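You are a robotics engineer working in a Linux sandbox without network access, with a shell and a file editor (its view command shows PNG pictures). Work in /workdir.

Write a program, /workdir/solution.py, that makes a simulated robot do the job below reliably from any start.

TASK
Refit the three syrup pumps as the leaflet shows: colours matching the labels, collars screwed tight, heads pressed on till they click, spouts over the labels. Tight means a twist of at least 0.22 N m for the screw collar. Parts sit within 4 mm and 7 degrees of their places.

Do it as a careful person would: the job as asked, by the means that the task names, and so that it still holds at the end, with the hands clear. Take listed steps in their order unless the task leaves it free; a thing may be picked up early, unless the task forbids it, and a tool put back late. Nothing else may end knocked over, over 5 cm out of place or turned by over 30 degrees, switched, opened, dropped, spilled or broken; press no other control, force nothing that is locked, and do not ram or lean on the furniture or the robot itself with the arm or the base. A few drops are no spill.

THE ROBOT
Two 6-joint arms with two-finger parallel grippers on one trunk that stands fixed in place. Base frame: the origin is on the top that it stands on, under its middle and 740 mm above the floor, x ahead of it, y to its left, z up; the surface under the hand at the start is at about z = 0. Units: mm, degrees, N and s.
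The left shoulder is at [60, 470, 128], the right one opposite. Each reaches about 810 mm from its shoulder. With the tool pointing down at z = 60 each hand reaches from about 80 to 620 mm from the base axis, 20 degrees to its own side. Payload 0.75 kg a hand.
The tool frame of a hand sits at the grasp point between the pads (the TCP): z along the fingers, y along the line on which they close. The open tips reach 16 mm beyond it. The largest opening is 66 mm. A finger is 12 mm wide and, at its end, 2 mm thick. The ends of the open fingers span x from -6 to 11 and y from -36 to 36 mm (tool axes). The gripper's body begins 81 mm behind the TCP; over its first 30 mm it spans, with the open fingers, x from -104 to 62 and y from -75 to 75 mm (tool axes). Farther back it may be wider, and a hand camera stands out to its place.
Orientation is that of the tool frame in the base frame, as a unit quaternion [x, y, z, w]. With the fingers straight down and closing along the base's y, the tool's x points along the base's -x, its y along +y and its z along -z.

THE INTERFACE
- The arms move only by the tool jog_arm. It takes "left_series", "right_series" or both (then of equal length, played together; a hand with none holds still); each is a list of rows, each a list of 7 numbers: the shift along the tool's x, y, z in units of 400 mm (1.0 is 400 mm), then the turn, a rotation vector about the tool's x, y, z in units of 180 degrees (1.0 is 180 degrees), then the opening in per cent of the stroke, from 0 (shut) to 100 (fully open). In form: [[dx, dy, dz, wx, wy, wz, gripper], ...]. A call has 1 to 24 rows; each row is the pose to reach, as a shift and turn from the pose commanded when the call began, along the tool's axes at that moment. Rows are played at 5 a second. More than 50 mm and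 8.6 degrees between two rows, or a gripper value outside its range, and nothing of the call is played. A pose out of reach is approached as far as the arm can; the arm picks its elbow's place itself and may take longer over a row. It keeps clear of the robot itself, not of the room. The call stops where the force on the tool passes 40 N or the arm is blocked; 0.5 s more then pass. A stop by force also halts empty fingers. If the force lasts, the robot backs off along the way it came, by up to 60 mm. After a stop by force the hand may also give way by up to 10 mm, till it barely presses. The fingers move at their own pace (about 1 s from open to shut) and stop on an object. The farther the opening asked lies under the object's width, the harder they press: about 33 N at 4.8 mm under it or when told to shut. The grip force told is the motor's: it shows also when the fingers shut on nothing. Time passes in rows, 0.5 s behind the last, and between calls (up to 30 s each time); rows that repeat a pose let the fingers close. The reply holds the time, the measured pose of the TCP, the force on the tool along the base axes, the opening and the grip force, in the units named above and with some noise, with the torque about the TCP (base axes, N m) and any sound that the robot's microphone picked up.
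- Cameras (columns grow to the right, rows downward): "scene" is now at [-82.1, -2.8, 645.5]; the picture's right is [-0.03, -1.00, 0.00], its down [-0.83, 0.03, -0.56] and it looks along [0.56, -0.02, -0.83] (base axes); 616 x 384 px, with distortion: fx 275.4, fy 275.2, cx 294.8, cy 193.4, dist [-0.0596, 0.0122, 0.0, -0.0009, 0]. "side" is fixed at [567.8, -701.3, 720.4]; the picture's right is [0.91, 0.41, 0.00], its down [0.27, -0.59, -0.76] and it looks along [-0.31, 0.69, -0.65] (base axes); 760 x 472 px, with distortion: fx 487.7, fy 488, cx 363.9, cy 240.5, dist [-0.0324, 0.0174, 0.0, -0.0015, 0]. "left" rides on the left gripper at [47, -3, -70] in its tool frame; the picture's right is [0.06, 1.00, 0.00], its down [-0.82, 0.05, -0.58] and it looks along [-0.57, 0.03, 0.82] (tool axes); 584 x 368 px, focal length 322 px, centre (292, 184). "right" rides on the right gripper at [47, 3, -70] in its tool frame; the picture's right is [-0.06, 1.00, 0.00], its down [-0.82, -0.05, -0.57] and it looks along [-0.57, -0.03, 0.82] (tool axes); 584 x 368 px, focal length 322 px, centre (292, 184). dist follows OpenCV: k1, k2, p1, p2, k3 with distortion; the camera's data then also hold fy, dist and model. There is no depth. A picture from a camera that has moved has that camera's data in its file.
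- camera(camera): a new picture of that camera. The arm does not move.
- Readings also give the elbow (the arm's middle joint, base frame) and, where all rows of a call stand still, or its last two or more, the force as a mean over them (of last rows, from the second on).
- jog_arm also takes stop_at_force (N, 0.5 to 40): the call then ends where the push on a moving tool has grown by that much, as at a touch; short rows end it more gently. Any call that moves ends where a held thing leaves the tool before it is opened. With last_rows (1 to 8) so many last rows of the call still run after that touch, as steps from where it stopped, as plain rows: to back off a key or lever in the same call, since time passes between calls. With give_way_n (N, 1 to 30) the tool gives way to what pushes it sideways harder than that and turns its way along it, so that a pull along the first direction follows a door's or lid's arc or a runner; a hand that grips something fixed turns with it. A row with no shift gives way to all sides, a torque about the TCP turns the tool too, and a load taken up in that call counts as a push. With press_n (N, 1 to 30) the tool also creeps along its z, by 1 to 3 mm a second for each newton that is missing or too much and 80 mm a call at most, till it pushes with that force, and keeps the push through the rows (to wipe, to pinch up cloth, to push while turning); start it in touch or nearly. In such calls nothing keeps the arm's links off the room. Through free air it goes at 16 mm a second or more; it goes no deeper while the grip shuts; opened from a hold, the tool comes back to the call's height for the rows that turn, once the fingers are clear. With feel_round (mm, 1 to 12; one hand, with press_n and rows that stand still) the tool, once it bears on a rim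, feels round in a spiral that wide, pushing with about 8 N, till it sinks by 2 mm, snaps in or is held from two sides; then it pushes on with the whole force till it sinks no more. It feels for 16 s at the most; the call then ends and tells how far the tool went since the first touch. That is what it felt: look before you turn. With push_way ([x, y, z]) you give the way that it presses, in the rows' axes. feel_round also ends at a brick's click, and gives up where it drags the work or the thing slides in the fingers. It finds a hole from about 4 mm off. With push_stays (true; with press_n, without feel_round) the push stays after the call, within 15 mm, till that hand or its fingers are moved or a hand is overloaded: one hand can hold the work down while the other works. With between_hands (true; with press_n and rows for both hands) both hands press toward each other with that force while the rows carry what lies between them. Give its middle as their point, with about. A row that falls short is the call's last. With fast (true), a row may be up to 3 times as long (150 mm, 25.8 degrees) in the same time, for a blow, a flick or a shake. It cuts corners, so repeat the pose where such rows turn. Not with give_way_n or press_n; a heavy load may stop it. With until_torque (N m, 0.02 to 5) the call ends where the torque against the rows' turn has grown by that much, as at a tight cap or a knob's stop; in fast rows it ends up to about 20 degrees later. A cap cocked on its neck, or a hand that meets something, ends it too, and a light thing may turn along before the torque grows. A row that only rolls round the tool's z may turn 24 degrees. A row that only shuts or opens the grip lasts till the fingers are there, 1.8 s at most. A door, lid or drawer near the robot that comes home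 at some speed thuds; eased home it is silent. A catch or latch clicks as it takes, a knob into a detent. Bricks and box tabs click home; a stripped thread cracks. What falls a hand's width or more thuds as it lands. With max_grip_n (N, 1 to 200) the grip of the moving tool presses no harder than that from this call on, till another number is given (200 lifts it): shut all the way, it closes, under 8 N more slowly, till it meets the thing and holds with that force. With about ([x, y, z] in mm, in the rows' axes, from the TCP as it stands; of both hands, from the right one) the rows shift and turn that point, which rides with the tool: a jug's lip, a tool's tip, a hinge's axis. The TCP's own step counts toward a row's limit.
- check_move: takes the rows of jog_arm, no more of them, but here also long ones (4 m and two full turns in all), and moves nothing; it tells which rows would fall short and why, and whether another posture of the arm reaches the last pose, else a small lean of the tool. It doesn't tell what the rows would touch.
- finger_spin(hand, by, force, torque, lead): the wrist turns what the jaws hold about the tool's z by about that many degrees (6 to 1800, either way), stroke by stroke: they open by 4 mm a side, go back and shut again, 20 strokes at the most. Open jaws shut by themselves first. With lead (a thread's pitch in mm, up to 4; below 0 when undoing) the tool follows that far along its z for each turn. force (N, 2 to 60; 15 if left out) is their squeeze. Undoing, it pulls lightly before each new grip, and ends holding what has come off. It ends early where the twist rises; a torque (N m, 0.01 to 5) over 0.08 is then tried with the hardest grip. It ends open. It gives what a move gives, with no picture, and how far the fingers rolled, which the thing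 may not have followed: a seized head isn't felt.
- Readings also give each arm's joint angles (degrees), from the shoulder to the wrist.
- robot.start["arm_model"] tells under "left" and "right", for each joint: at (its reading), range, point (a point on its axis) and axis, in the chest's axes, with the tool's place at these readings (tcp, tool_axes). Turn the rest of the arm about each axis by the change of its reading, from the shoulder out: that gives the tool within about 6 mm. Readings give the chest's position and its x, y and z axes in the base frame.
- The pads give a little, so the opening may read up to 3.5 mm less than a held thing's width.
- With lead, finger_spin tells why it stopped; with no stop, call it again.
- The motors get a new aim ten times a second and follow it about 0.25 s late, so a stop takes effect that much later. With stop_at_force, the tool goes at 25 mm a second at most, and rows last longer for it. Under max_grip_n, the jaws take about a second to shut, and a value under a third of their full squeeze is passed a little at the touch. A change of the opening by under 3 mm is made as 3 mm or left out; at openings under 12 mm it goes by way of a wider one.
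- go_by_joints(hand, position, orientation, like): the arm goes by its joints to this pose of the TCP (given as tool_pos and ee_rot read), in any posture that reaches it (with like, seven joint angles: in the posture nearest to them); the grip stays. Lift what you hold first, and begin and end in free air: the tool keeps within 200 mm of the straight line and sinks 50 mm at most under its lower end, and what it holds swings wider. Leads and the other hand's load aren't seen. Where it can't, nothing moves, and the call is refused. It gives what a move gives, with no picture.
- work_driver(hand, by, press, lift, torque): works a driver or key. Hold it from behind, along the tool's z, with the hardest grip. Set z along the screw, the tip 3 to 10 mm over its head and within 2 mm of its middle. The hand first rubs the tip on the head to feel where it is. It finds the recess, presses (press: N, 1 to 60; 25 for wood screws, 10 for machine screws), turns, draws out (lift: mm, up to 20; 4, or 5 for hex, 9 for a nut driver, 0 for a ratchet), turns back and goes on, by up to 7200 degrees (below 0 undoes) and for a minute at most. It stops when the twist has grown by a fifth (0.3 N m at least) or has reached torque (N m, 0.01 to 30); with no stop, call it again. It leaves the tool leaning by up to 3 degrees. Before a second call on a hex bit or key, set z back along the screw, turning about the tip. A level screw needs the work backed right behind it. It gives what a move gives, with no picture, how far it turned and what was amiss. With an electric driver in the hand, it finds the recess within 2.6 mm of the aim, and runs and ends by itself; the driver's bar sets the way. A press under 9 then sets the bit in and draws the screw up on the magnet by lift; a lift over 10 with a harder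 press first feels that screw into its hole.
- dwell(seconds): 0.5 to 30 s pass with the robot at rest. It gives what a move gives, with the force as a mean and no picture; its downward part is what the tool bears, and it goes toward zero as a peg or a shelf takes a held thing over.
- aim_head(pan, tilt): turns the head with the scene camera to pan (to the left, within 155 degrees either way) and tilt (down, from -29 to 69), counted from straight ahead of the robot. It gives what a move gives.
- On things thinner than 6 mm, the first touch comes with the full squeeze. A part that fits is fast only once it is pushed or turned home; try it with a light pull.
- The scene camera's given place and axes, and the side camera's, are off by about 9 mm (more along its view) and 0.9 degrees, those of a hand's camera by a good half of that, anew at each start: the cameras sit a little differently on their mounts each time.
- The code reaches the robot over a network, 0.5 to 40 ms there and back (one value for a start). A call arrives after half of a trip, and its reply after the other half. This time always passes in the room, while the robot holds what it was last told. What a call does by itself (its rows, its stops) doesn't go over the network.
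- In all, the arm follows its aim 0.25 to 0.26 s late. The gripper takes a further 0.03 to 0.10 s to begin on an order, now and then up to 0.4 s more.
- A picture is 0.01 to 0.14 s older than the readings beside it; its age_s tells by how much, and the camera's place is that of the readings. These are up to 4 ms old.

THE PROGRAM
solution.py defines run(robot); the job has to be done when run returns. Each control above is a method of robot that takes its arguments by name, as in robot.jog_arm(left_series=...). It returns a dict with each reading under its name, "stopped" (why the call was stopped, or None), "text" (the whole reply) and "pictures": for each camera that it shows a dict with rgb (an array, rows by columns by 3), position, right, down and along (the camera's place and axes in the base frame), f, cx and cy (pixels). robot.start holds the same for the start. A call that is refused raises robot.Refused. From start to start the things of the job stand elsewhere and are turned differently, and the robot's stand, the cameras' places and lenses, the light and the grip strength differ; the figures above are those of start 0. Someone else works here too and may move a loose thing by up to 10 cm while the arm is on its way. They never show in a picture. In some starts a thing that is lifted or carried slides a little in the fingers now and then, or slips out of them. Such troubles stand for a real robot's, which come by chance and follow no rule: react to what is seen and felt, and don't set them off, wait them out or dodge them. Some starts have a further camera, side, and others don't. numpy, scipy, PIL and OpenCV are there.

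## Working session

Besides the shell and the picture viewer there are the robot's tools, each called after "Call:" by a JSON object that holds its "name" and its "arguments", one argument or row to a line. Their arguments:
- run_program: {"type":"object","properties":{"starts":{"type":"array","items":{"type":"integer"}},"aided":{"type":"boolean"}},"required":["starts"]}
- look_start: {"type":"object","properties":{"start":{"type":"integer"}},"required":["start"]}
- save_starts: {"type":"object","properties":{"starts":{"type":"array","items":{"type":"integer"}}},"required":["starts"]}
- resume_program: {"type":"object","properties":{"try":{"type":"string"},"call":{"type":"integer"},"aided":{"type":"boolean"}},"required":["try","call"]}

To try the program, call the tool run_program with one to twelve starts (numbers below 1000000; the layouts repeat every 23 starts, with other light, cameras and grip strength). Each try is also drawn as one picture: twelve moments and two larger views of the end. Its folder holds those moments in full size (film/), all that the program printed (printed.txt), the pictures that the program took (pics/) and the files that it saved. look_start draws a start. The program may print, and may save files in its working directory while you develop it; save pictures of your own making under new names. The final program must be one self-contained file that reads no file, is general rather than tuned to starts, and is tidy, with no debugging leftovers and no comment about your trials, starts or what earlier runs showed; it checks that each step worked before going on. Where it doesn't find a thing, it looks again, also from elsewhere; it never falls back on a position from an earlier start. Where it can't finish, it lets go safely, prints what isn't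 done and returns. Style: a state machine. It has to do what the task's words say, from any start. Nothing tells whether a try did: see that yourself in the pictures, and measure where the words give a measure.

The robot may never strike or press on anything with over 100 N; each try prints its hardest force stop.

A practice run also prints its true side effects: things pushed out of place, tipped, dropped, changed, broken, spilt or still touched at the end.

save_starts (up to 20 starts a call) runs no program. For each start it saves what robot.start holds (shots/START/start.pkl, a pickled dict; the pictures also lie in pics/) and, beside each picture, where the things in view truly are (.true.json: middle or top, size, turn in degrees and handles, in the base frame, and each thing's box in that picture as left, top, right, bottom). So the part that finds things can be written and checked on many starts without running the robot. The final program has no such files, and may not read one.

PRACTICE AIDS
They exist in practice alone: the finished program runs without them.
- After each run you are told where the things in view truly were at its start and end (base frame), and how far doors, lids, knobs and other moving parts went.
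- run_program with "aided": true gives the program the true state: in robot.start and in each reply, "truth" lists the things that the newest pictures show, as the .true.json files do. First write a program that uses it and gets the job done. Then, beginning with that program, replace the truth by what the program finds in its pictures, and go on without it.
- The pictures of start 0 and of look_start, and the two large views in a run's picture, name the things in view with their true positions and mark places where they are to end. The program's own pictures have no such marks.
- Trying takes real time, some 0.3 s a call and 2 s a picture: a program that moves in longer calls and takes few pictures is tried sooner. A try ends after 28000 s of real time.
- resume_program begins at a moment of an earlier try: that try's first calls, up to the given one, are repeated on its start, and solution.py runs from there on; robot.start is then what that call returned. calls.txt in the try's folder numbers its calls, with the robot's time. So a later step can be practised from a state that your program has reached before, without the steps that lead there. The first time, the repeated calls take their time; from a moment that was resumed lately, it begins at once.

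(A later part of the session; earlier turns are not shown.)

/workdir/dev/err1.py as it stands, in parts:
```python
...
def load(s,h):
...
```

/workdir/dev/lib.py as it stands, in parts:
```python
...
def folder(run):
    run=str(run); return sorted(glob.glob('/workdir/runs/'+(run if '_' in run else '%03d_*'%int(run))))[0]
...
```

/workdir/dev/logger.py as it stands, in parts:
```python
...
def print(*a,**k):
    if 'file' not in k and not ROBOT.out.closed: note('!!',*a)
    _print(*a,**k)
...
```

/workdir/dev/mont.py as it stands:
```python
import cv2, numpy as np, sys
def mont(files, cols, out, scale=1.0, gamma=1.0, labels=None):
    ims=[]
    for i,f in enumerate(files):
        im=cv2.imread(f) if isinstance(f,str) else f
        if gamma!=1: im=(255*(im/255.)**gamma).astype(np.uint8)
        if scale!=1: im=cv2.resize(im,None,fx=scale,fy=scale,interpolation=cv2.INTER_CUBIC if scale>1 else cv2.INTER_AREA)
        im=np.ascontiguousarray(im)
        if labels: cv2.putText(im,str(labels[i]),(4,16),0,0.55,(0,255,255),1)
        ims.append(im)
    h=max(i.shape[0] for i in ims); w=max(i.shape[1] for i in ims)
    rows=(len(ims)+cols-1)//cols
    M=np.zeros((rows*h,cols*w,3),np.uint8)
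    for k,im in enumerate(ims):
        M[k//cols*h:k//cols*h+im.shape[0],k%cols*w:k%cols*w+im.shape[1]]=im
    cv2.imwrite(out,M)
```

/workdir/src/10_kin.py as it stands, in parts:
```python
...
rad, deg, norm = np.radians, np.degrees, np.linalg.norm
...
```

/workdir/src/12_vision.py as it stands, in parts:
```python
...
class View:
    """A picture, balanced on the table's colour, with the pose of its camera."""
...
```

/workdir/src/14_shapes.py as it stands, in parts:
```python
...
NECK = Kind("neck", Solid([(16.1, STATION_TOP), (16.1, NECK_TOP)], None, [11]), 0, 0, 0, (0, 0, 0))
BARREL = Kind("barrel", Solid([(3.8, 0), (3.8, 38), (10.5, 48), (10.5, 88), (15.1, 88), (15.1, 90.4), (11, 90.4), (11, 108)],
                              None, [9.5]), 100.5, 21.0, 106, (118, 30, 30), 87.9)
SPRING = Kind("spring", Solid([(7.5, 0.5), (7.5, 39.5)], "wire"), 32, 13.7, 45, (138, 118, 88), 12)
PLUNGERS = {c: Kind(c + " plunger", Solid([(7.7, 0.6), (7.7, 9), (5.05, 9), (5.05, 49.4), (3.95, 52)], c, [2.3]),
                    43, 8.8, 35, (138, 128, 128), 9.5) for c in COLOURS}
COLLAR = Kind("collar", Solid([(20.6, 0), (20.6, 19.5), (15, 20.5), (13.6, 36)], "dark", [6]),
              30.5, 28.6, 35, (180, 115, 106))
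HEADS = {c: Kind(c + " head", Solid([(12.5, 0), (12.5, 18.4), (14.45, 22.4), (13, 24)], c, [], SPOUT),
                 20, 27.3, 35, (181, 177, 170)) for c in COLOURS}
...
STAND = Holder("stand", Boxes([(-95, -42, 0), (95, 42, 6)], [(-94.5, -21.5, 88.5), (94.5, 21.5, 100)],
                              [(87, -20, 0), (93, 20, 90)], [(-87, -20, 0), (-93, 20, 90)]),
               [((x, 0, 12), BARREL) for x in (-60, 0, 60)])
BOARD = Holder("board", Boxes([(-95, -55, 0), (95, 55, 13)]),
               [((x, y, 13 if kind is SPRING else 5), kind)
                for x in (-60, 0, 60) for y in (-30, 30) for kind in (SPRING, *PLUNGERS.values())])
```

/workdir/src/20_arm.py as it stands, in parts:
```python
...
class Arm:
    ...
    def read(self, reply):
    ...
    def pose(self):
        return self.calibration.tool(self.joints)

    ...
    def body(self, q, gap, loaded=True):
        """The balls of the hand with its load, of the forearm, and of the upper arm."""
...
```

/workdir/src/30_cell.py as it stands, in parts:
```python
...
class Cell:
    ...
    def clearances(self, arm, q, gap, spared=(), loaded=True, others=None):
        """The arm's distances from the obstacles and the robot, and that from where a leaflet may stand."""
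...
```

View /workdir/runs/019_start1/film.png

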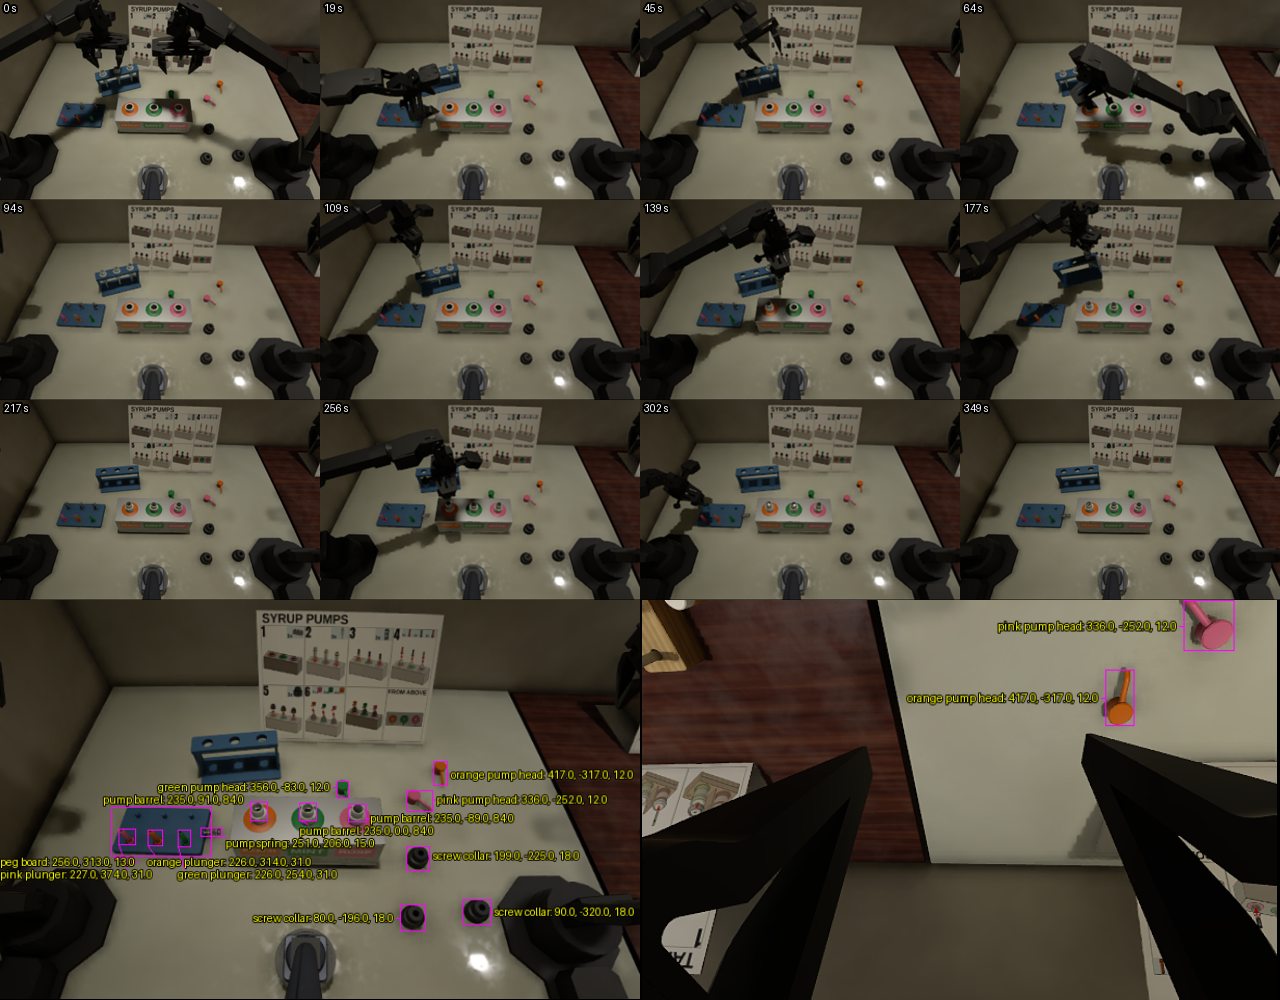

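```bash
cd /workdir/runs; cat > ../dev/nt <<'E'
#!/bin/bash
# nt RUN FROM TO [extra filter]
awk -v a=$2 -v b=$3 '$1>=a && $1<=b' /workdir/runs/$1/notes.txt | grep -v "== \(grasp\|carry\|insert\|release\|check\|approach\|choose\)${4:+\\|$4}" | cut -c1-${W:-140}
E
chmod +x ../dev/nt; ../dev/nt 019_start1 0 222 ' see \| holder\| slots\| station\| second'; echo; ../dev/nt 019_start20 374 393
```

```text
0 == prepare
33 calibrated left 14 1.00 0.70 [ 0.6  0.1  0.2 -0.4 -1.1 -3. ]
63 calibrated right 14 1.00 0.88 [ 1.3  0.5 -0.3 -4.9 -1.4  0.8]
65 anchored [239.2  -1.1   0. ] 0.23 0.90
65 == search
68 plan barrel orange [411.8 222.   12. ] 2.12 left 30.00 5.00 None
70 first 0.60 0.63 [-0.3 -0.1  1.   0.   0.  -4.5]
74 gripped 21.10 [ 0.4 -0.1  5.2]
77 held 0.54 0.60 [-0.4  0.1  0.9] [-0.1 -0.1 -0.1]
77 guide 0.91 127 0.89 [ 0.   0.1 -0.1]
79 held 0.57 0.66 [ 0.  -0.2 -0.1] [ 0.1 -0.  -0. ]
79 guide 0.42 26 0.76 [-0.1 -0.8  0. ]
82 mouth [-1.7  0.2  4.2] [ 0.   0.1 -0. ]
83 in 81 [ 0.9 -1.5 82.2] [ 1.6 -1.9  0.3] None
84 in -2 [0.  0.4 2.8] [ 0.5 -2.  -1.2] STOP
87 on pump 0.58 141 0.77
87 sits [-0.1  1.2  2.4  0.   0.   0. ]
87 plan barrel green [431.7 165.4  12. ] 3.25 left 40.00 5.00 None
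89 first 0.60 0.64 [-1.  -0.1  1.4  0.   0.  -0. ]
93 gripped 21.00 [ 0.5 -0.1  4.4]
96 held 0.55 0.68 [2.5 0.2 0.6] [-0.1  1.5  0.7]
96 guide 0.81 115 0.81 [ 0.  -0.  -0.2]
98 held 0.59 0.70 [-0.   0.1 -0. ] [-0.1 -0.   0. ]
98 guide 0.32 18 0.72 [-0.4 -0.6 -0. ]
100 mouth [ 0.2 -0.1  4.5] [ 0. -0. -0.]
101 in 81 [ 0.5 -1.4 80.4] [ 0.4 -3.6  1.2] None
102 in -2 [-1.1 -0.4  2.2] [-0.9  0.7  8.8] None
105 on pump 0.55 112 0.62
105 sits [-0.8  1.5  4.4  0.   0.  -0. ]
105 plan barrel pink [451.7 107.8  12. ] 5.75 left 40.00 20.00 None
107 first 0.53 0.58 [-5.   3.4  2.4  0.   0.   1.9]
111 gripped 20.80 [-2.2  1.5  0.1]
114 held 0.54 0.62 [-8.  -0.6  4.5] [ 0.7 -4.2  1.4]
114 guide 0.36 64 0.45 [ 0.8 -0.6 -0.1]
114 !! insert: the left arm can't reach
114 == recover
115 !! carry: the barrel can't be brought to its place in this grasp
115 == recover
118 held 0.55 0.61 [-1.5  0.2  0.4] [-0.1 -0.9  0.1]
118 guide 0.00 0 0.00 [-3. -3.  0.]
121 mouth [2.3 0.4 2.9] [0. 0. 0.]
122 in 84 [ 0.5 -0.9 85.5] [ 3.5 -3.8 -3. ] None
123 in -2 [ 0.2 -6.1  3.7] [ 0.3 -1.   1.3] None
125 plan barrel pink [446.5 111.3  14.4] 4.75 left 40.00 20.00 None
127 first 0.59 0.71 [-1.2 -4.8 -0.3  0.   0.  -0. ]
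131 gripped 20.80 [-1.8  1.7 -0.3]
134 held 0.53 0.64 [ 0.8 -1.7  6.6] [ 0.8 -0.2  0.1]
134 guide 0.91 112 0.78 [ 0.1 -0.2 -0.2]
136 held 0.63 0.68 [ 0.8 -0.2  1.3] [ 0.1  0.6 -0.3]
136 guide 0.00 0 0.00 [-3. -3.  0.]
139 mouth [-0.9  0.2  5.4] [ 0.1 -0.2 -0. ]
140 in 81 [ 0.3 -1.  79.5] [ 1.4 -4.6  1.2] None
141 in -2 [-0.  -0.5  0.3] [ 1.1 -4.8  0.9] None
144 on pump 0.67 146 0.81
144 sits [0.2 0.2 0.4 0.  0.  0. ]
144 == search
149 plan spring orange [292.1 310.2  13. ] 0.00 left 50.00 0.00 None
151 first 0.83 0.78 [-1.2  0.4  0.1  0.   0.   0.4]
155 gripped 14.10 [-0.5  1.   2. ]
157 >> stopped in row 8 (left hand): the held thing left the tool; the commanded pose is now the measured one
157 !! carry: the left arm was stopped: stopped in row 8 (left hand): the held thing left the tool; the commanded pose is now the measured o
157 == recover
159 plan spring orange [291.5 250.2  13. ] 0.01 left 40.00 0.00 None
161 first 0.80 0.87 [-1.6  0.8  0.1  0.   0.   0.8]
165 gripped 13.70 [ 0.4 -0.7  6.2]
168 held 0.69 0.52 [ 1.2 -0.3  0.1] [ 0.2  2.6 -1.1]
168 guide 0.72 113 0.62 [0.4 0.7 0.2]
170 held 0.60 0.66 [-1.7  0.2  0.1] [-0.1 -2.3  0.1]
170 guide 0.52 116 0.71 [0.1 1.  0.3]
173 mouth [-0.3 -1.5  4. ] [0.1 1.  0. ]
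174 in 13 [-1.4 -0.3 11.2] [-0.4  0.8  0.2] None
175 in -2 [-0.4  0.  -1.1] [-0.2 -0.3  1.3] None
178 sits [0. 0. 0. 0. 0. 0.]
178 plan spring green [292.8 370.2  13. ] 0.01 left 60.00 0.00 None
180 first 0.86 0.90 [-2.   1.1  0.1  0.   0.   0. ]
184 gripped 13.90 [ 0.9 -0.7  5.8]
187 held 0.61 0.69 [-0.4  0.3  0. ] [-0.6 -0.6 -0.3]
187 guide 0.62 143 0.77 [-0.3  0.6  0.2]
189 held 0.69 0.69 [0.9 0.  0. ] [-0.1  2.2  0.2]
189 guide 0.58 110 0.74 [-0.6  0.7  0.3]
191 mouth [-0.4  0.7  3.7] [-0.6  0.7  0. ]
192 in 13 [-0.6 -0.4 13.5] [ 0.7 -1.5  1.6] None
193 in -2 [ 1.8  0.  -1.6] [ 1.1 -3.6  0.1] None
196 sits [0. 0. 0. 0. 0. 0.]
196 == search
209 plan spring pink [286. 374.  13.] 0.71 left 70.00 15.00 None
211 first 0.18 0.13 [-12.6   0.2  -0.    0.    0.   -0. ]
211 !! approach: the spring isn't where it was
211 == recover
213 == search
217 plan spring pink [230.5 316.   13. ] 0.70 left 50.00 15.00 None
218 >> stopped in row 6 (left hand): the arm was blocked (upper arm on something outside); the commanded pose is now the measured one
218 !! approach: the left arm was stopped: stopped in row 6 (left hand): the arm was blocked (upper arm on something outside); the commanded
218 == recover
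220 plan spring pink [230.5 316.   13. ] 0.70 left 50.00 15.00 None
222 first 0.64 0.38 [-10.7   4.9  -0.    0.    0.   -0.1]

374 station 114 0.89 [-0.1 -0.1 -0.2  0.   0.  -0. ]
374 on pump 0.52 95 0.39
374 sits [0.  0.3 0.2 0.  0.  0. ]
374 plan collar pink [ 164.6 -353.6   -0.3] 1.50 right 100.00 10.00 None
376 first 0.55 0.79 [ 0.   2.6 -1.   0.   0.  -0. ]
377 >> right hand out of reach, approached as far as the arm can: row 4 (row 4: the arm would meet the robot's body; short by 8.0 mm and 0.0
378 second 0.75 [ 0.1  0.6 -0.1  0.   0.   0. ]
379 >> right hand out of reach, approached as far as the arm can: row 1 (row 1: the arm would meet the robot's body; short by 4.0 mm and 0.0
380 >> right hand out of reach, approached as far as the arm can: row 1 (row 1: the arm would meet the robot's body; short by 3.0 mm and 0.0
381 >> right hand out of reach, approached as far as the arm can: row 1 (row 1: the arm would meet the robot's body; short by 4.0 mm and 0.0
382 gripped 0.00 [ 1.  -0.9  0. ]
382 !! grasp: the collar isn't between the fingers
382 == recover
384 plan collar pink [ 164.7 -350.7   -1.2] 1.48 right 100.00 10.00 None
386 first 0.59 0.81 [ 0.1 -0.3 -0.4  0.   0.  -0. ]
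387 >> right hand out of reach, approached as far as the arm can: row 4 (row 4: the arm would meet the robot's body; short by 10.0 mm and 0.
388 second 0.74 [-0.   0.5  0.1  0.   0.  -0. ]
389 >> right hand out of reach, approached as far as the arm can: row 2 (row 2: the arm would meet the robot's body; short by 7.0 mm and 0.0
390 >> right hand out of reach, approached as far as the arm can: row 1 (row 1: the arm would meet the robot's body; short by 3.0 mm and 0.0
391 >> right hand out of reach, approached as far as the arm can: row 1 (row 1: the arm would meet the robot's body; short by 3.0 mm and 0.0
392 gripped 0.00 [0.2 1.5 1. ]
392 !! grasp: the collar isn't between the fingers
392 == recover
```

```bash
cd /workdir/dev; cat >> lib.py <<'E'
def load_log(run): return {e[0]:e for e in pickle.load(open(folder(run)+'/log.pkl','rb'))}
class FakeRobot:
    class Refused(Exception): pass
    def __init__(s,k=0): s.start=pickle.load(open(f'/workdir/shots/{k}/start.pkl','rb'))
NAMED={}
for _k in(NECK,BARREL,SPRING,COLLAR,*PLUNGERS.values(),*HEADS.values()):
    NAMED[_k.name]=_k
    for _a in('shape','stored','seated'): NAMED[_k.name+'.'+_a]=getattr(_k,_a)
NAMED.update(stand=STAND,board=BOARD)
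class _U(pickle.Unpickler):
    def persistent_load(s,p): return FakeRobot() if p=='ROBOT' else None if p=='NONE' else NAMED[p[2:]] if p[0]=='N' else globals()[p[2:]]
def load_state(run,n):
    F=folder(run); n=max(k for k in(int(re.findall(r'state(\d+)',f)[0]) for f in glob.glob(F+'/state*.pkl')) if k<=n)
    m=_U(open(F+f'/state{n}.pkl','rb')).load()
    for a in m.cell.arms: a.lens=View(m.robot.start['pictures'][a.side])
    return m
E
cat > b1.py <<'E'
from lib import *
for run,side,ns in(('019_start1','left',range(154,159)),('019_start22','right',range(179,185))):
    L=load_log(run)
    for n in ns:
        _,name,kw,r=L[n]; print(n,name,len(kw.get(side+'_series',[])),r['time'],r[side+'_tool_pos'],r[side+'_finger_gap'],r[side+'_grip_force'],[l for l in r['text'].split('\n') if l.startswith(('heard','stopped'))])
m=load_state('019_start1',217); L=load_log('019_start1'); a=m.cell.arms[0]
for n in(218,223,226,229,232,244):
    a.read(L[n][3]); h,f,u=a.body(a.joints,a.gap); print(n,L[n][3]['left_elbow'],deg(a.joints),'max y',[(p[:,1]+p[:,3]).max().round() for p in(h,f,u)],'min x',(u[:,0]-u[:,3]).min().round(),m.cell.clearances(a,a.joints,a.gap)[0][-3:],L[n][3]['left_wrist_force'])
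m=load_state('019_start20',374); L=load_log('019_start20'); a=m.cell.arms[1]
for n in(376,377,379,380,381,387,391):
    a.read(L[n][3]); c=m.cell.clearances(a,a.joints,a.gap)[0]; print(n,deg(a.joints),a.pose().at,c[:4],c[-3:],[l for l in L[n][3]['text'].split('\n') if 'reach' in l][:1])
E
python3 b1.py | cut -c1-420
```

```text
154 jog_arm 5 225.9 [289.2, 311.2, 56.3] 31.8 0.0 []
155 jog_arm 3 227.4 [288.7, 311.6, 55.3] 14.1 28.2 []
156 jog_arm 7 229.4 [288.0, 311.0, 101.7] 14.1 28.3 []
157 jog_arm 10 231.6 [221.9, 110.8, 199.6] 0.0 21.7 ['stopped in row 8 (left hand): the held thing left the tool; the commanded pose is now the measured one']
158 jog_arm 3 232.7 [221.9, 110.8, 199.8] 0.0 21.4 []Traceback (most recent call last):
  File "/workdir/dev/b1.py", line 5, in <module>
    _,name,kw,r=L[n]; print(n,name,len(kw.get(side+'_series',[])),r['time'],r[side+'_tool_pos'],r[side+'_finger_gap'],r[side+'_grip_force'],[l for l in r['text'].split('\n') if l.startswith(('heard','stopped'))])
                                                                  ~^^^^^^^^
KeyError: 'time'
```

View /workdir/runs/019_start22/film.png

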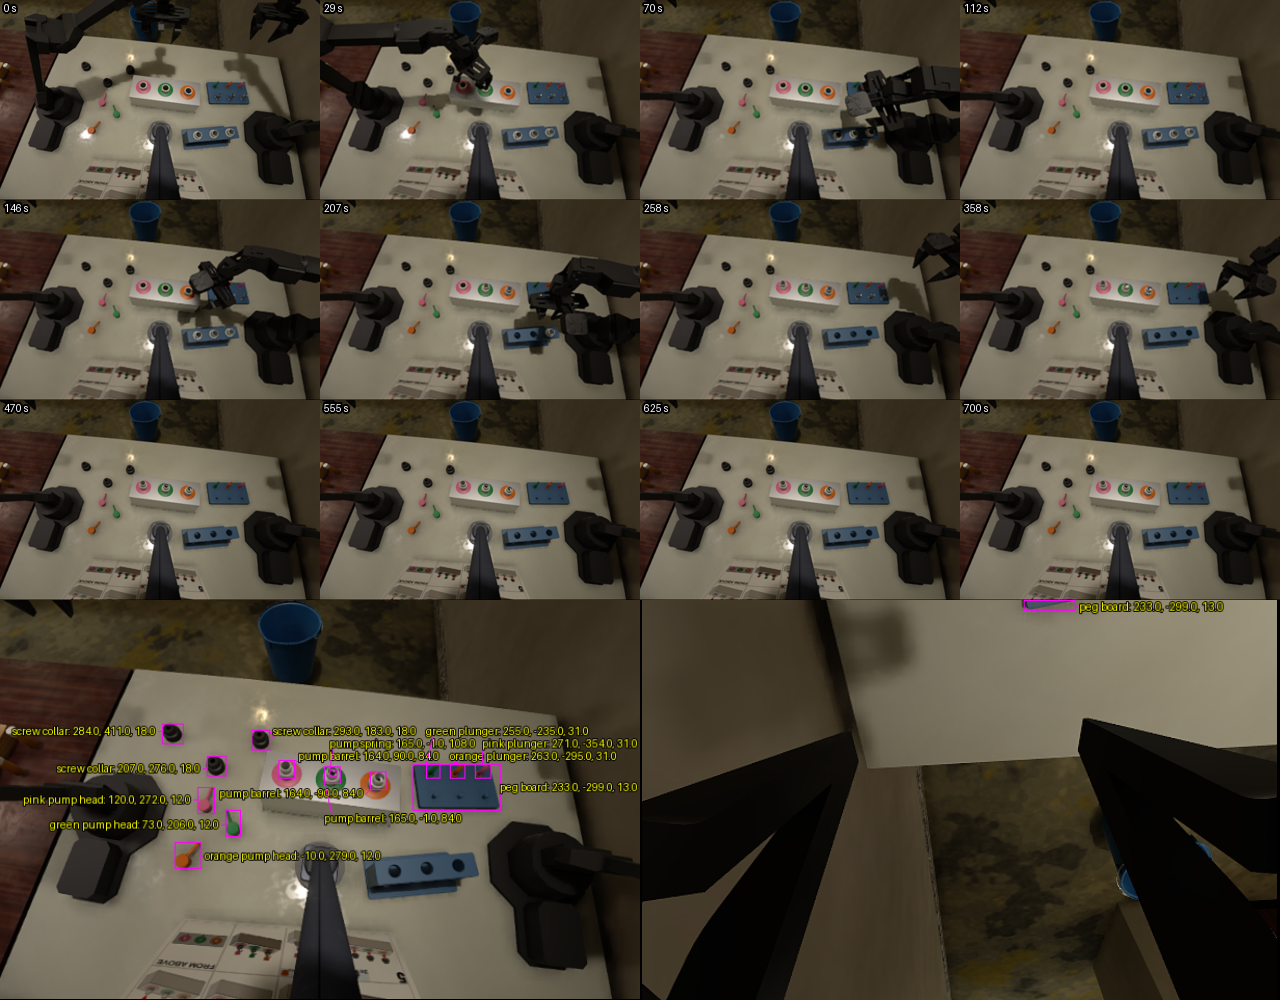

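```bash
cd /workdir; ls; wc -l src/*.py
```

```text
build.sh
dev
old
pics
runs
shots
solution.py
src
start0
  141 src/10_kin.py
  250 src/12_vision.py
  155 src/14_shapes.py
   76 src/16_calib.py
   61 src/18_room.py
  179 src/20_arm.py
  233 src/30_cell.py
  156 src/34_stock.py
   79 src/40_plan.py
  455 src/50_machine.py
 1785 total
```

```bash
cd /workdir; cat src/10_kin.py src/12_vision.py
```

```text
import copy
import itertools

import cv2
import numpy as np
from scipy.optimize import least_squares
from scipy.spatial.distance import cdist
from scipy.spatial.transform import Rotation

rad, deg, norm = np.radians, np.degrees, np.linalg.norm
UP = np.array([0.0, 0.0, 1.0])


# ---------------------------------------------------------------- geometry and kinematics

def rot_z(a):
    c, s = np.cos(a), np.sin(a)
    return np.array([[c, -s, 0], [s, c, 0], [0, 0, 1]])


def rot_y(a):
    c, s = np.cos(a), np.sin(a)
    return np.array([[c, 0, s], [0, 1, 0], [-s, 0, c]])


def rot_of(vector):
    return cv2.Rodrigues(np.array(vector, float))[0]


def vec_of(matrix):
    return Rotation.from_matrix(matrix).as_rotvec()


def unit(v):
    return v / np.maximum(norm(v, axis=-1, keepdims=True), 1e-9)


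def wrap(angle):
    return (angle + np.pi) % (2 * np.pi) - np.pi


def bearing(way):
    return np.arctan2(way[1], way[0])


def tool_down(yaw, tilt=0.0):
    """Tool axes with the camera facing along yaw and the fingers leaning that way by tilt."""
    return rot_z(yaw) @ rot_y(np.pi - tilt)


class Pose:
    """A place and axes."""

    def __init__(self, at=(0, 0, 0), axes=np.eye(3)):
        self.at, self.axes = np.array(at, float), axes

    def __mul__(self, other):
        return Pose(self(other.at), self.axes @ other.axes)

    def __call__(self, points):
        return self.at + np.asarray(points) @ self.axes.T

    def inverse(self):
        return Pose(-self.axes.T @ self.at, self.axes.T)

    def moved(self, twist):
        """Shifted and turned about its own origin, along the outer axes."""
        return Pose(self.at + twist[:3], rot_of(twist[3:]) @ self.axes)

    def twist_to(self, other):
        return np.r_[other.at - self.at, vec_of(other.axes @ self.axes.T)]


def raised(pose, height):
    return Pose(pose.at + height * UP, pose.axes)


def backed(tool, length):
    return tool * Pose([0, 0, -length])


def spun(pose, angle):
    return pose * Pose(axes=rot_z(angle))


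UPPER_ARM = np.array([59.55, 0.0, 300.0])
FOREARM = 300.0
HAND = 199.8
JOINTS = [0, 1, 3, 4, 5, 6]


class Kinematics:
    """Closed-form model of one arm, with the wrist bent the usual way."""

    def __init__(self, start, side):
        model = start["arm_model"][side]
        self.shoulder = np.array(model["point"][1]) + np.round(start["chest position"])
        mirror = np.sign(model["axis"][0][2])
        self.signs = np.array([mirror, 1, 1, mirror, 1, mirror])
        self.limits = rad(np.array(model["range"])[JOINTS])
        self.limits[2, 0] = np.arctan2(UPPER_ARM[0], UPPER_ARM[2])
        self.limits[4, 0] = rad(12)
        self.limits[5] = rad([-172, 172])

    def frames(self, q):
        """TCP, tool axes, and a point on each joint's axis with that axis."""
        q = q * self.signs
        r1 = rot_z(q[0])
        r2 = r1 @ rot_y(q[1])
        r3 = r2 @ rot_y(q[2])
        r4 = r3 @ rot_z(q[3])
        tool = r4 @ rot_y(q[4]) @ rot_z(q[5])
        elbow = self.shoulder + r2 @ UPPER_ARM
        wrist = elbow + r3[:, 2] * FOREARM
        points = np.array([self.shoulder, self.shoulder, elbow, wrist, wrist, wrist])
        axes = np.array([UP, r1[:, 1], r1[:, 1], r3[:, 2], r4[:, 1], tool[:, 2]])
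        return wrist + tool[:, 2] * HAND, tool, points, axes * self.signs[:, None]

    def forward(self, q):
        return Pose(*self.frames(q)[:2])

    def jacobian(self, q, point=np.zeros(3)):
        tcp, tool, points, axes = self.frames(q)
        return np.vstack([np.cross(axes, tcp + tool @ point - points).T, axes.T])

    def inverse(self, tool):
        wrist = tool.at - tool.axes[:, 2] * HAND - self.shoulder
        upper, crook = norm(UPPER_ARM), np.arctan2(UPPER_ARM[0], UPPER_ARM[2])
        cosine = (wrist @ wrist - upper ** 2 - FOREARM ** 2) / (2 * upper * FOREARM)
        if abs(cosine) > 1:
            return None
        bend = np.arccos(cosine)
        swing = bearing(wrist)
        lift = (np.arctan2(norm(wrist[:2]), wrist[2]) - crook
                - np.arctan2(FOREARM * np.sin(bend), upper + FOREARM * cosine))
        m = (rot_z(swing) @ rot_y(lift + bend + crook)).T @ tool.axes
        return self.signs * [swing, lift, bend + crook, np.arctan2(m[1, 2], m[0, 2]),
                             np.arccos(np.clip(m[2, 2], -1, 1)), np.arctan2(m[2, 1], -m[2, 0])]

    def margin(self, q):
        return min((q - self.limits[:, 0]).min(), (self.limits[:, 1] - q).min())


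# ---------------------------------------------------------------- pictures, and fitting shapes to them

def camera_pose(picture):
    axes = np.array([picture["right"], picture["down"], picture["along"]]).T
    return Pose(picture["position"], Rotation.from_matrix(axes).as_matrix())


def ramp(value, low, high):
    return np.clip((value - low) / (high - low), 0, 1)


def blurred(image, width):
    return cv2.GaussianBlur(image, (0, 0), width)


# hue, its tolerance and the least saturation, once the table has been made grey
HUES = {"orange": (23, 15, 0.62), "pink": (-18, 19, 0.28), "green": (130, 28, 0.30), "blue": (215, 28, 0.24)}
DISC = cv2.getStructuringElement(cv2.MORPH_ELLIPSE, (5, 5))


class View:
    """A picture, balanced on the table's colour, with the pose of its camera."""

    def __init__(self, picture):
        self.pose = camera_pose(picture)
        self.focal = np.array([picture["f"], picture.get("fy", picture["f"])])
        self.centre = np.array([picture["cx"], picture["cy"]]) - 0.5
        rgb = np.ascontiguousarray(picture["rgb"])
        if picture.get("dist") is not None:
            lens = np.vstack([np.c_[np.diag(self.focal), self.centre], [0, 0, 1]])
            rgb = cv2.undistort(rgb, lens, np.array(picture["dist"], float))
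        self.develop(rgb)

    def develop(self, rgb):
        self.rgb = rgb
        image = blurred(rgb.astype(np.float32), 0.7)
        some = image[::4, ::4].reshape(-1, 3) + 1
        level = some.mean(1)
        pale = (np.ptp(some, axis=1) < 0.4 * level) & (level > np.median(level)) & (some.max(1) < 245)
        pale = some[pale] if pale.sum() > 50 else some
        image /= np.median(pale / pale.mean(1, keepdims=True), 0) * np.median(pale.mean(1))
        self.shade = np.sqrt(image + 0.03)
        self.light = image.mean(2)
        red, green, blue = np.moveaxis(image, 2, 0) / (self.light + 0.08)
        self.chroma = (2 * red - green - blue) / 6 ** 0.5 + 1j * (green - blue) / 2 ** 0.5
        self.clear = np.ones_like(self.light)
        self.tones = {}

    def tone(self, name):
        """How much each pixel looks like the named material, from 0 to 1."""
        if name not in self.tones:
            if name == "dark":
                self.tones[name] = ramp(np.log(self.light + 0.02), np.log(0.75), np.log(0.15))
            elif name == "wire":
                ridges = blurred(abs(cv2.Laplacian(blurred(self.shade.mean(2), 0.7), -1)), 1.2)
                self.tones[name] = cv2.dilate(cv2.erode(ramp(ridges / (self.noise(ridges) + 5e-4), 1.7, 3.2),
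                                                        DISC, iterations=2), DISC)
            elif name == "not blue":
                self.tones[name] = 1 - self.tone("blue")
            else:
                hue, tolerance, least = HUES[name]
                off = abs(np.angle(self.chroma * np.exp(-1j * rad(hue)), deg=True))
                self.tones[name] = (ramp(off, tolerance + 4, tolerance - 4)
                                    * ramp(abs(self.chroma), 0.6 * least, 1.15 * least))
            self.tones[name] = self.tones[name].astype(np.float32)
        return self.tones[name]

    def noise(self, values):
        """For each pixel, the median of these values over the pixels that are about as light."""
        bands = np.searchsorted(np.quantile(self.light, (0.1, 0.3, 0.5, 0.7)), self.light)
        medians = np.array([np.median(values[bands == k]) if (bands == k).any() else 0 for k in range(5)])
        return blurred(medians[bands], 3)

    def grain(self):
        """Each pixel's gradient with its angle doubled, of a length near 1 where it stands out of the noise."""
        if "grain" not in self.tones:
            right, down = (cv2.Sobel(self.shade, -1, *way) for way in ((1, 0), (0, 1)))
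            energy = np.sum(right ** 2 + down ** 2, 2)
            doubled = np.sum((right + 1j * down) ** 2, 2) / (energy + 5 * self.noise(energy) + 1e-3)
            self.tones["grain"] = np.dstack([doubled.real, doubled.imag]).astype(np.float32)
        return self.tones["grain"]

    def project(self, points):
        local = (points - self.pose.at) @ self.pose.axes
        return local[..., :2] / np.maximum(local[..., 2:], 1) * self.focal + self.centre

    def hide(self, points):
        """Leave out of account what lies behind the convex body with these corners."""
        points = points[(points - self.pose.at) @ self.pose.axes[:, 2] > 5]
        if len(points) > 2:
            cv2.fillConvexPoly(self.clear, cv2.convexHull(np.round(self.project(points)).astype(np.int32)), 0)

    def hide_balls(self, balls):
        depths = (balls[:, :3] - self.pose.at) @ self.pose.axes[:, 2]
        for ball, depth in zip(balls, depths):
            if depth > 2 * ball[3]:
                centre = np.round(self.project(ball[:3])).astype(int).tolist()
                cv2.circle(self.clear, centre, int(ball[3] * self.focal[0] / depth), 0, -1)

    def shows(self, points):
        """The share of these points that are in the picture and not hidden."""
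        return sample(self.clear, self.project(points)[:, None]).mean()


def sample(image, pixels):
    """The image's values at a table of pixels; zero outside."""
    pixels = np.clip(pixels, -5, 5000).astype(np.float32)
    return np.concatenate([cv2.remap(image, pixels[k:k + 30000], None, cv2.INTER_LINEAR)
                           for k in range(0, len(pixels), 30000)])


def circle_edge(centre, radius, count):
    """Edges are arrays of (point, tangent, outward direction)."""
    angles = np.arange(count) * 2 * np.pi / count
    out = np.c_[np.cos(angles), np.sin(angles), 0 * angles]
    return np.stack([centre + radius * out, np.cross(UP, out), out], 1)


def line_edge(a, b, outward, count):
    a, b = np.array(a, float), np.array(b, float)
    points = a + (b - a) * (np.arange(count)[:, None] + 1) / (count + 1)
    return np.stack(np.broadcast_arrays(points, unit(b - a), outward), 1)


def match_edges(view, pose, edges, tone, reach):
    """For each edge point in view: the point, its pixel as found, the normal there, and whether it was found."""
    points = pose(edges[:, 0])
    at = view.project(points)
    seen = sample(view.clear, at[:, None])[:, 0] > 0.99 if len(at) else np.zeros(0, bool)
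    edges, points, at = edges[seen], points[seen], at[seen]
    if not len(at):
        return edges[:, 0], at, at, np.zeros(0, bool)
    along, out = (view.project(points + 0.1 * edges[:, k] @ pose.axes.T) - at for k in (1, 2))
    across = unit(along)[:, ::-1] * [1, -1]
    across *= np.where(np.sum(across * out, 1) < 0, -1, 1)[:, None]
    steps = np.arange(-reach - 2, reach + 2.1, 0.5)
    strip = at[:, None] + across[:, None] * steps[:, None]
    shade = sample(view.shade, strip)
    slope = norm(shade[:, 4:-2] - shade[:, 2:-4], axis=2)
    before, middle, after = slope[:, :-2], slope[:, 1:-1], slope[:, 2:]
    clear = sample(view.clear, strip)
    worth = middle * (middle >= after) * (middle > before) * (np.minimum(clear[:, :-8], clear[:, 8:]) > 0.99)
    worth *= middle > 0.025
    if tone:
        values = sample(view.tone(tone), strip)
        contrast = values[:, :-8] - values[:, 8:]
        worth = np.sqrt(worth) * contrast * (contrast > 0.15)
    offsets = steps[4:-4]
    rows, best = np.arange(len(at)), np.argmax(worth * np.exp(-(offsets / reach) ** 2), 1)
    a, b, c = before[rows, best], middle[rows, best], after[rows, best]
    shift = offsets[best] + 0.5 * np.clip(0.5 * (a - c) / np.minimum(a - 2 * b + c, -1e-9), -1, 1)
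    return edges[:, 0], at + across * shift[:, None], across, worth[rows, best] > 0


def freedom(shift, turn, axes=np.eye(3), pivot=np.zeros(3)):
    """How far a pose may be off, as a matrix of twists: spreads along and about the given axes (mm, degrees).
    It turns about the pivot, which is given from its origin."""
    spread = np.kron(np.eye(2), axes) * np.r_[np.ones(3) * shift, rad(np.ones(3) * turn)]
    spread[:3, 3:] = np.cross(pivot, spread[3:, 3:].T).T
    return spread


class Fit:
    """The pose at which a shape's edges lie on those of the views; quality is the share that do."""

    def __init__(self, views, shape, guess, spread, reaches=(8, 5, 3, 2, 2)):
        x = np.zeros(6)
        for reach in reaches:
            pose = guess.moved(spread @ x)
            matches = [(view, *match_edges(view, pose, edges, tone, reach))
                       for view in views for edges, tone in shape(pose.inverse()(view.pose.at))
                       if tone or reach < 6]
            for _ in range(4):
                miss, jac = self.misses(matches, guess.moved(spread @ x))
                jac = jac @ spread
                weighted = jac.T / (1 + (miss / max(reach / 4, 0.6)) ** 2)
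                firmness = weighted @ jac + np.eye(6)
                x -= np.linalg.solve(firmness, weighted @ miss + x)
        self.pose = guess.moved(spread @ x)
        self.covariance = spread @ np.linalg.inv(firmness) @ spread.T
        self.count = int(np.sum(abs(self.misses(matches, self.pose)[0]) < 1))
        self.quality = self.count / max(sum(len(match[1]) for match in matches), 1)

    @staticmethod
    def misses(matches, pose):
        misses, jacs = [np.zeros(0)], [np.zeros((0, 6))]
        for view, points, pixels, across, found in matches:
            points, across = pose(points[found]), across[found]
            local = (points - view.pose.at) @ view.pose.axes
            pull = across * view.focal / local[:, 2:]
            pull = np.c_[pull, -np.sum(pull * local[:, :2], 1) / local[:, 2]] @ view.pose.axes.T
            misses.append(np.sum((view.project(points) - pixels[found]) * across, 1))
            jacs.append(np.c_[pull, np.cross(points - pose.at, pull)])
        return np.concatenate(misses), np.vstack(jacs)


def grid(span, step, axes=np.eye(3)[:2]):
    """Shifts along these axes, as far as span either way."""
    return np.array(list(itertools.product(np.arange(-span, span + 0.1, step), repeat=len(axes)))) @ axes


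def turned(pose, span, step):
    return [spun(pose, angle) for angle in rad(np.arange(-span, span + 0.1, step))]


def by_tone(view, shape, pose, shifts):
    """For each shift: how much more of its tone the shape has inside its outline than outside."""
    margin = max(0.8 * norm(shifts[1] - shifts[0]), 1.5 * norm(pose.at - view.pose.at) / view.focal[0])
    score, seen, count = np.zeros(len(shifts)), np.zeros(len(shifts)), 0
    for edges, tone in shape(pose.inverse()(view.pose.at)):
        if tone and len(edges):
            edges = edges[::1 + len(edges) // 60]
            inner, outer = (view.project(pose(edges[:, 0] + way * edges[:, 2]) + shifts[:, None])
                            for way in (-margin, margin))
            clear = sample(view.clear, inner) * sample(view.clear, outer)
            score += np.sum((sample(view.tone(tone), inner) - sample(view.tone(tone), outer)) * clear, 1)
            seen += clear.sum(1)
            count += len(edges)
    return score / np.maximum(seen, 0.7 * count + 1e-6)


def by_grain(view, shape, pose, shifts):
    """For each shift: how well the picture's edges run along those of the shape."""
    edges = np.vstack([edges for edges, _ in shape(pose.inverse()(view.pose.at))])
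    points = pose(edges[:, 0])
    right, down = unit(view.project(points + 0.1 * edges[:, 1] @ pose.axes.T) - view.project(points)).T
    pixels = view.project(points + shifts[:, None])
    clear = sample(view.clear, pixels)
    along = np.sum(sample(view.grain(), pixels) * np.c_[down ** 2 - right ** 2, -2 * right * down], 2)
    return np.sum(along * clear, 1) / np.maximum(clear.sum(1), 0.5 * len(edges))


def scan(view, shape, guesses, shifts, cue=by_tone, tolls=0.0):
    """The best score and pose of a shape among the guesses, shifted; 1 is perfect. Tolls tip the choice."""
    scores = np.array([cue(view, shape, pose, shifts) for pose in guesses])
    guess, shift = np.unravel_index(np.argmax(scores - tolls), scores.shape)
    return scores[guess, shift], Pose(guesses[guess].at + shifts[shift], guesses[guess].axes)


WORK_AREA = np.stack(np.meshgrid(np.arange(-90.0, 600, 3), np.arange(-570.0, 571, 3), 0.0), -1)[:, :, 0]


def peaks(view, tone, height, radius, count):
    """The likeliest places on the table of patches with this tone and radius, at this height."""
    image = sample(view.tone(tone) * view.clear, view.project(WORK_AREA + height * UP))
    response = blurred(image, radius / 6) - blurred(image, radius / 2)
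    tops = (response > 0.12) & (response == cv2.dilate(response, np.ones((int(radius / 3) * 2 + 1,) * 2)))
    return WORK_AREA[tops][np.argsort(-response[tops])[:count]]
```

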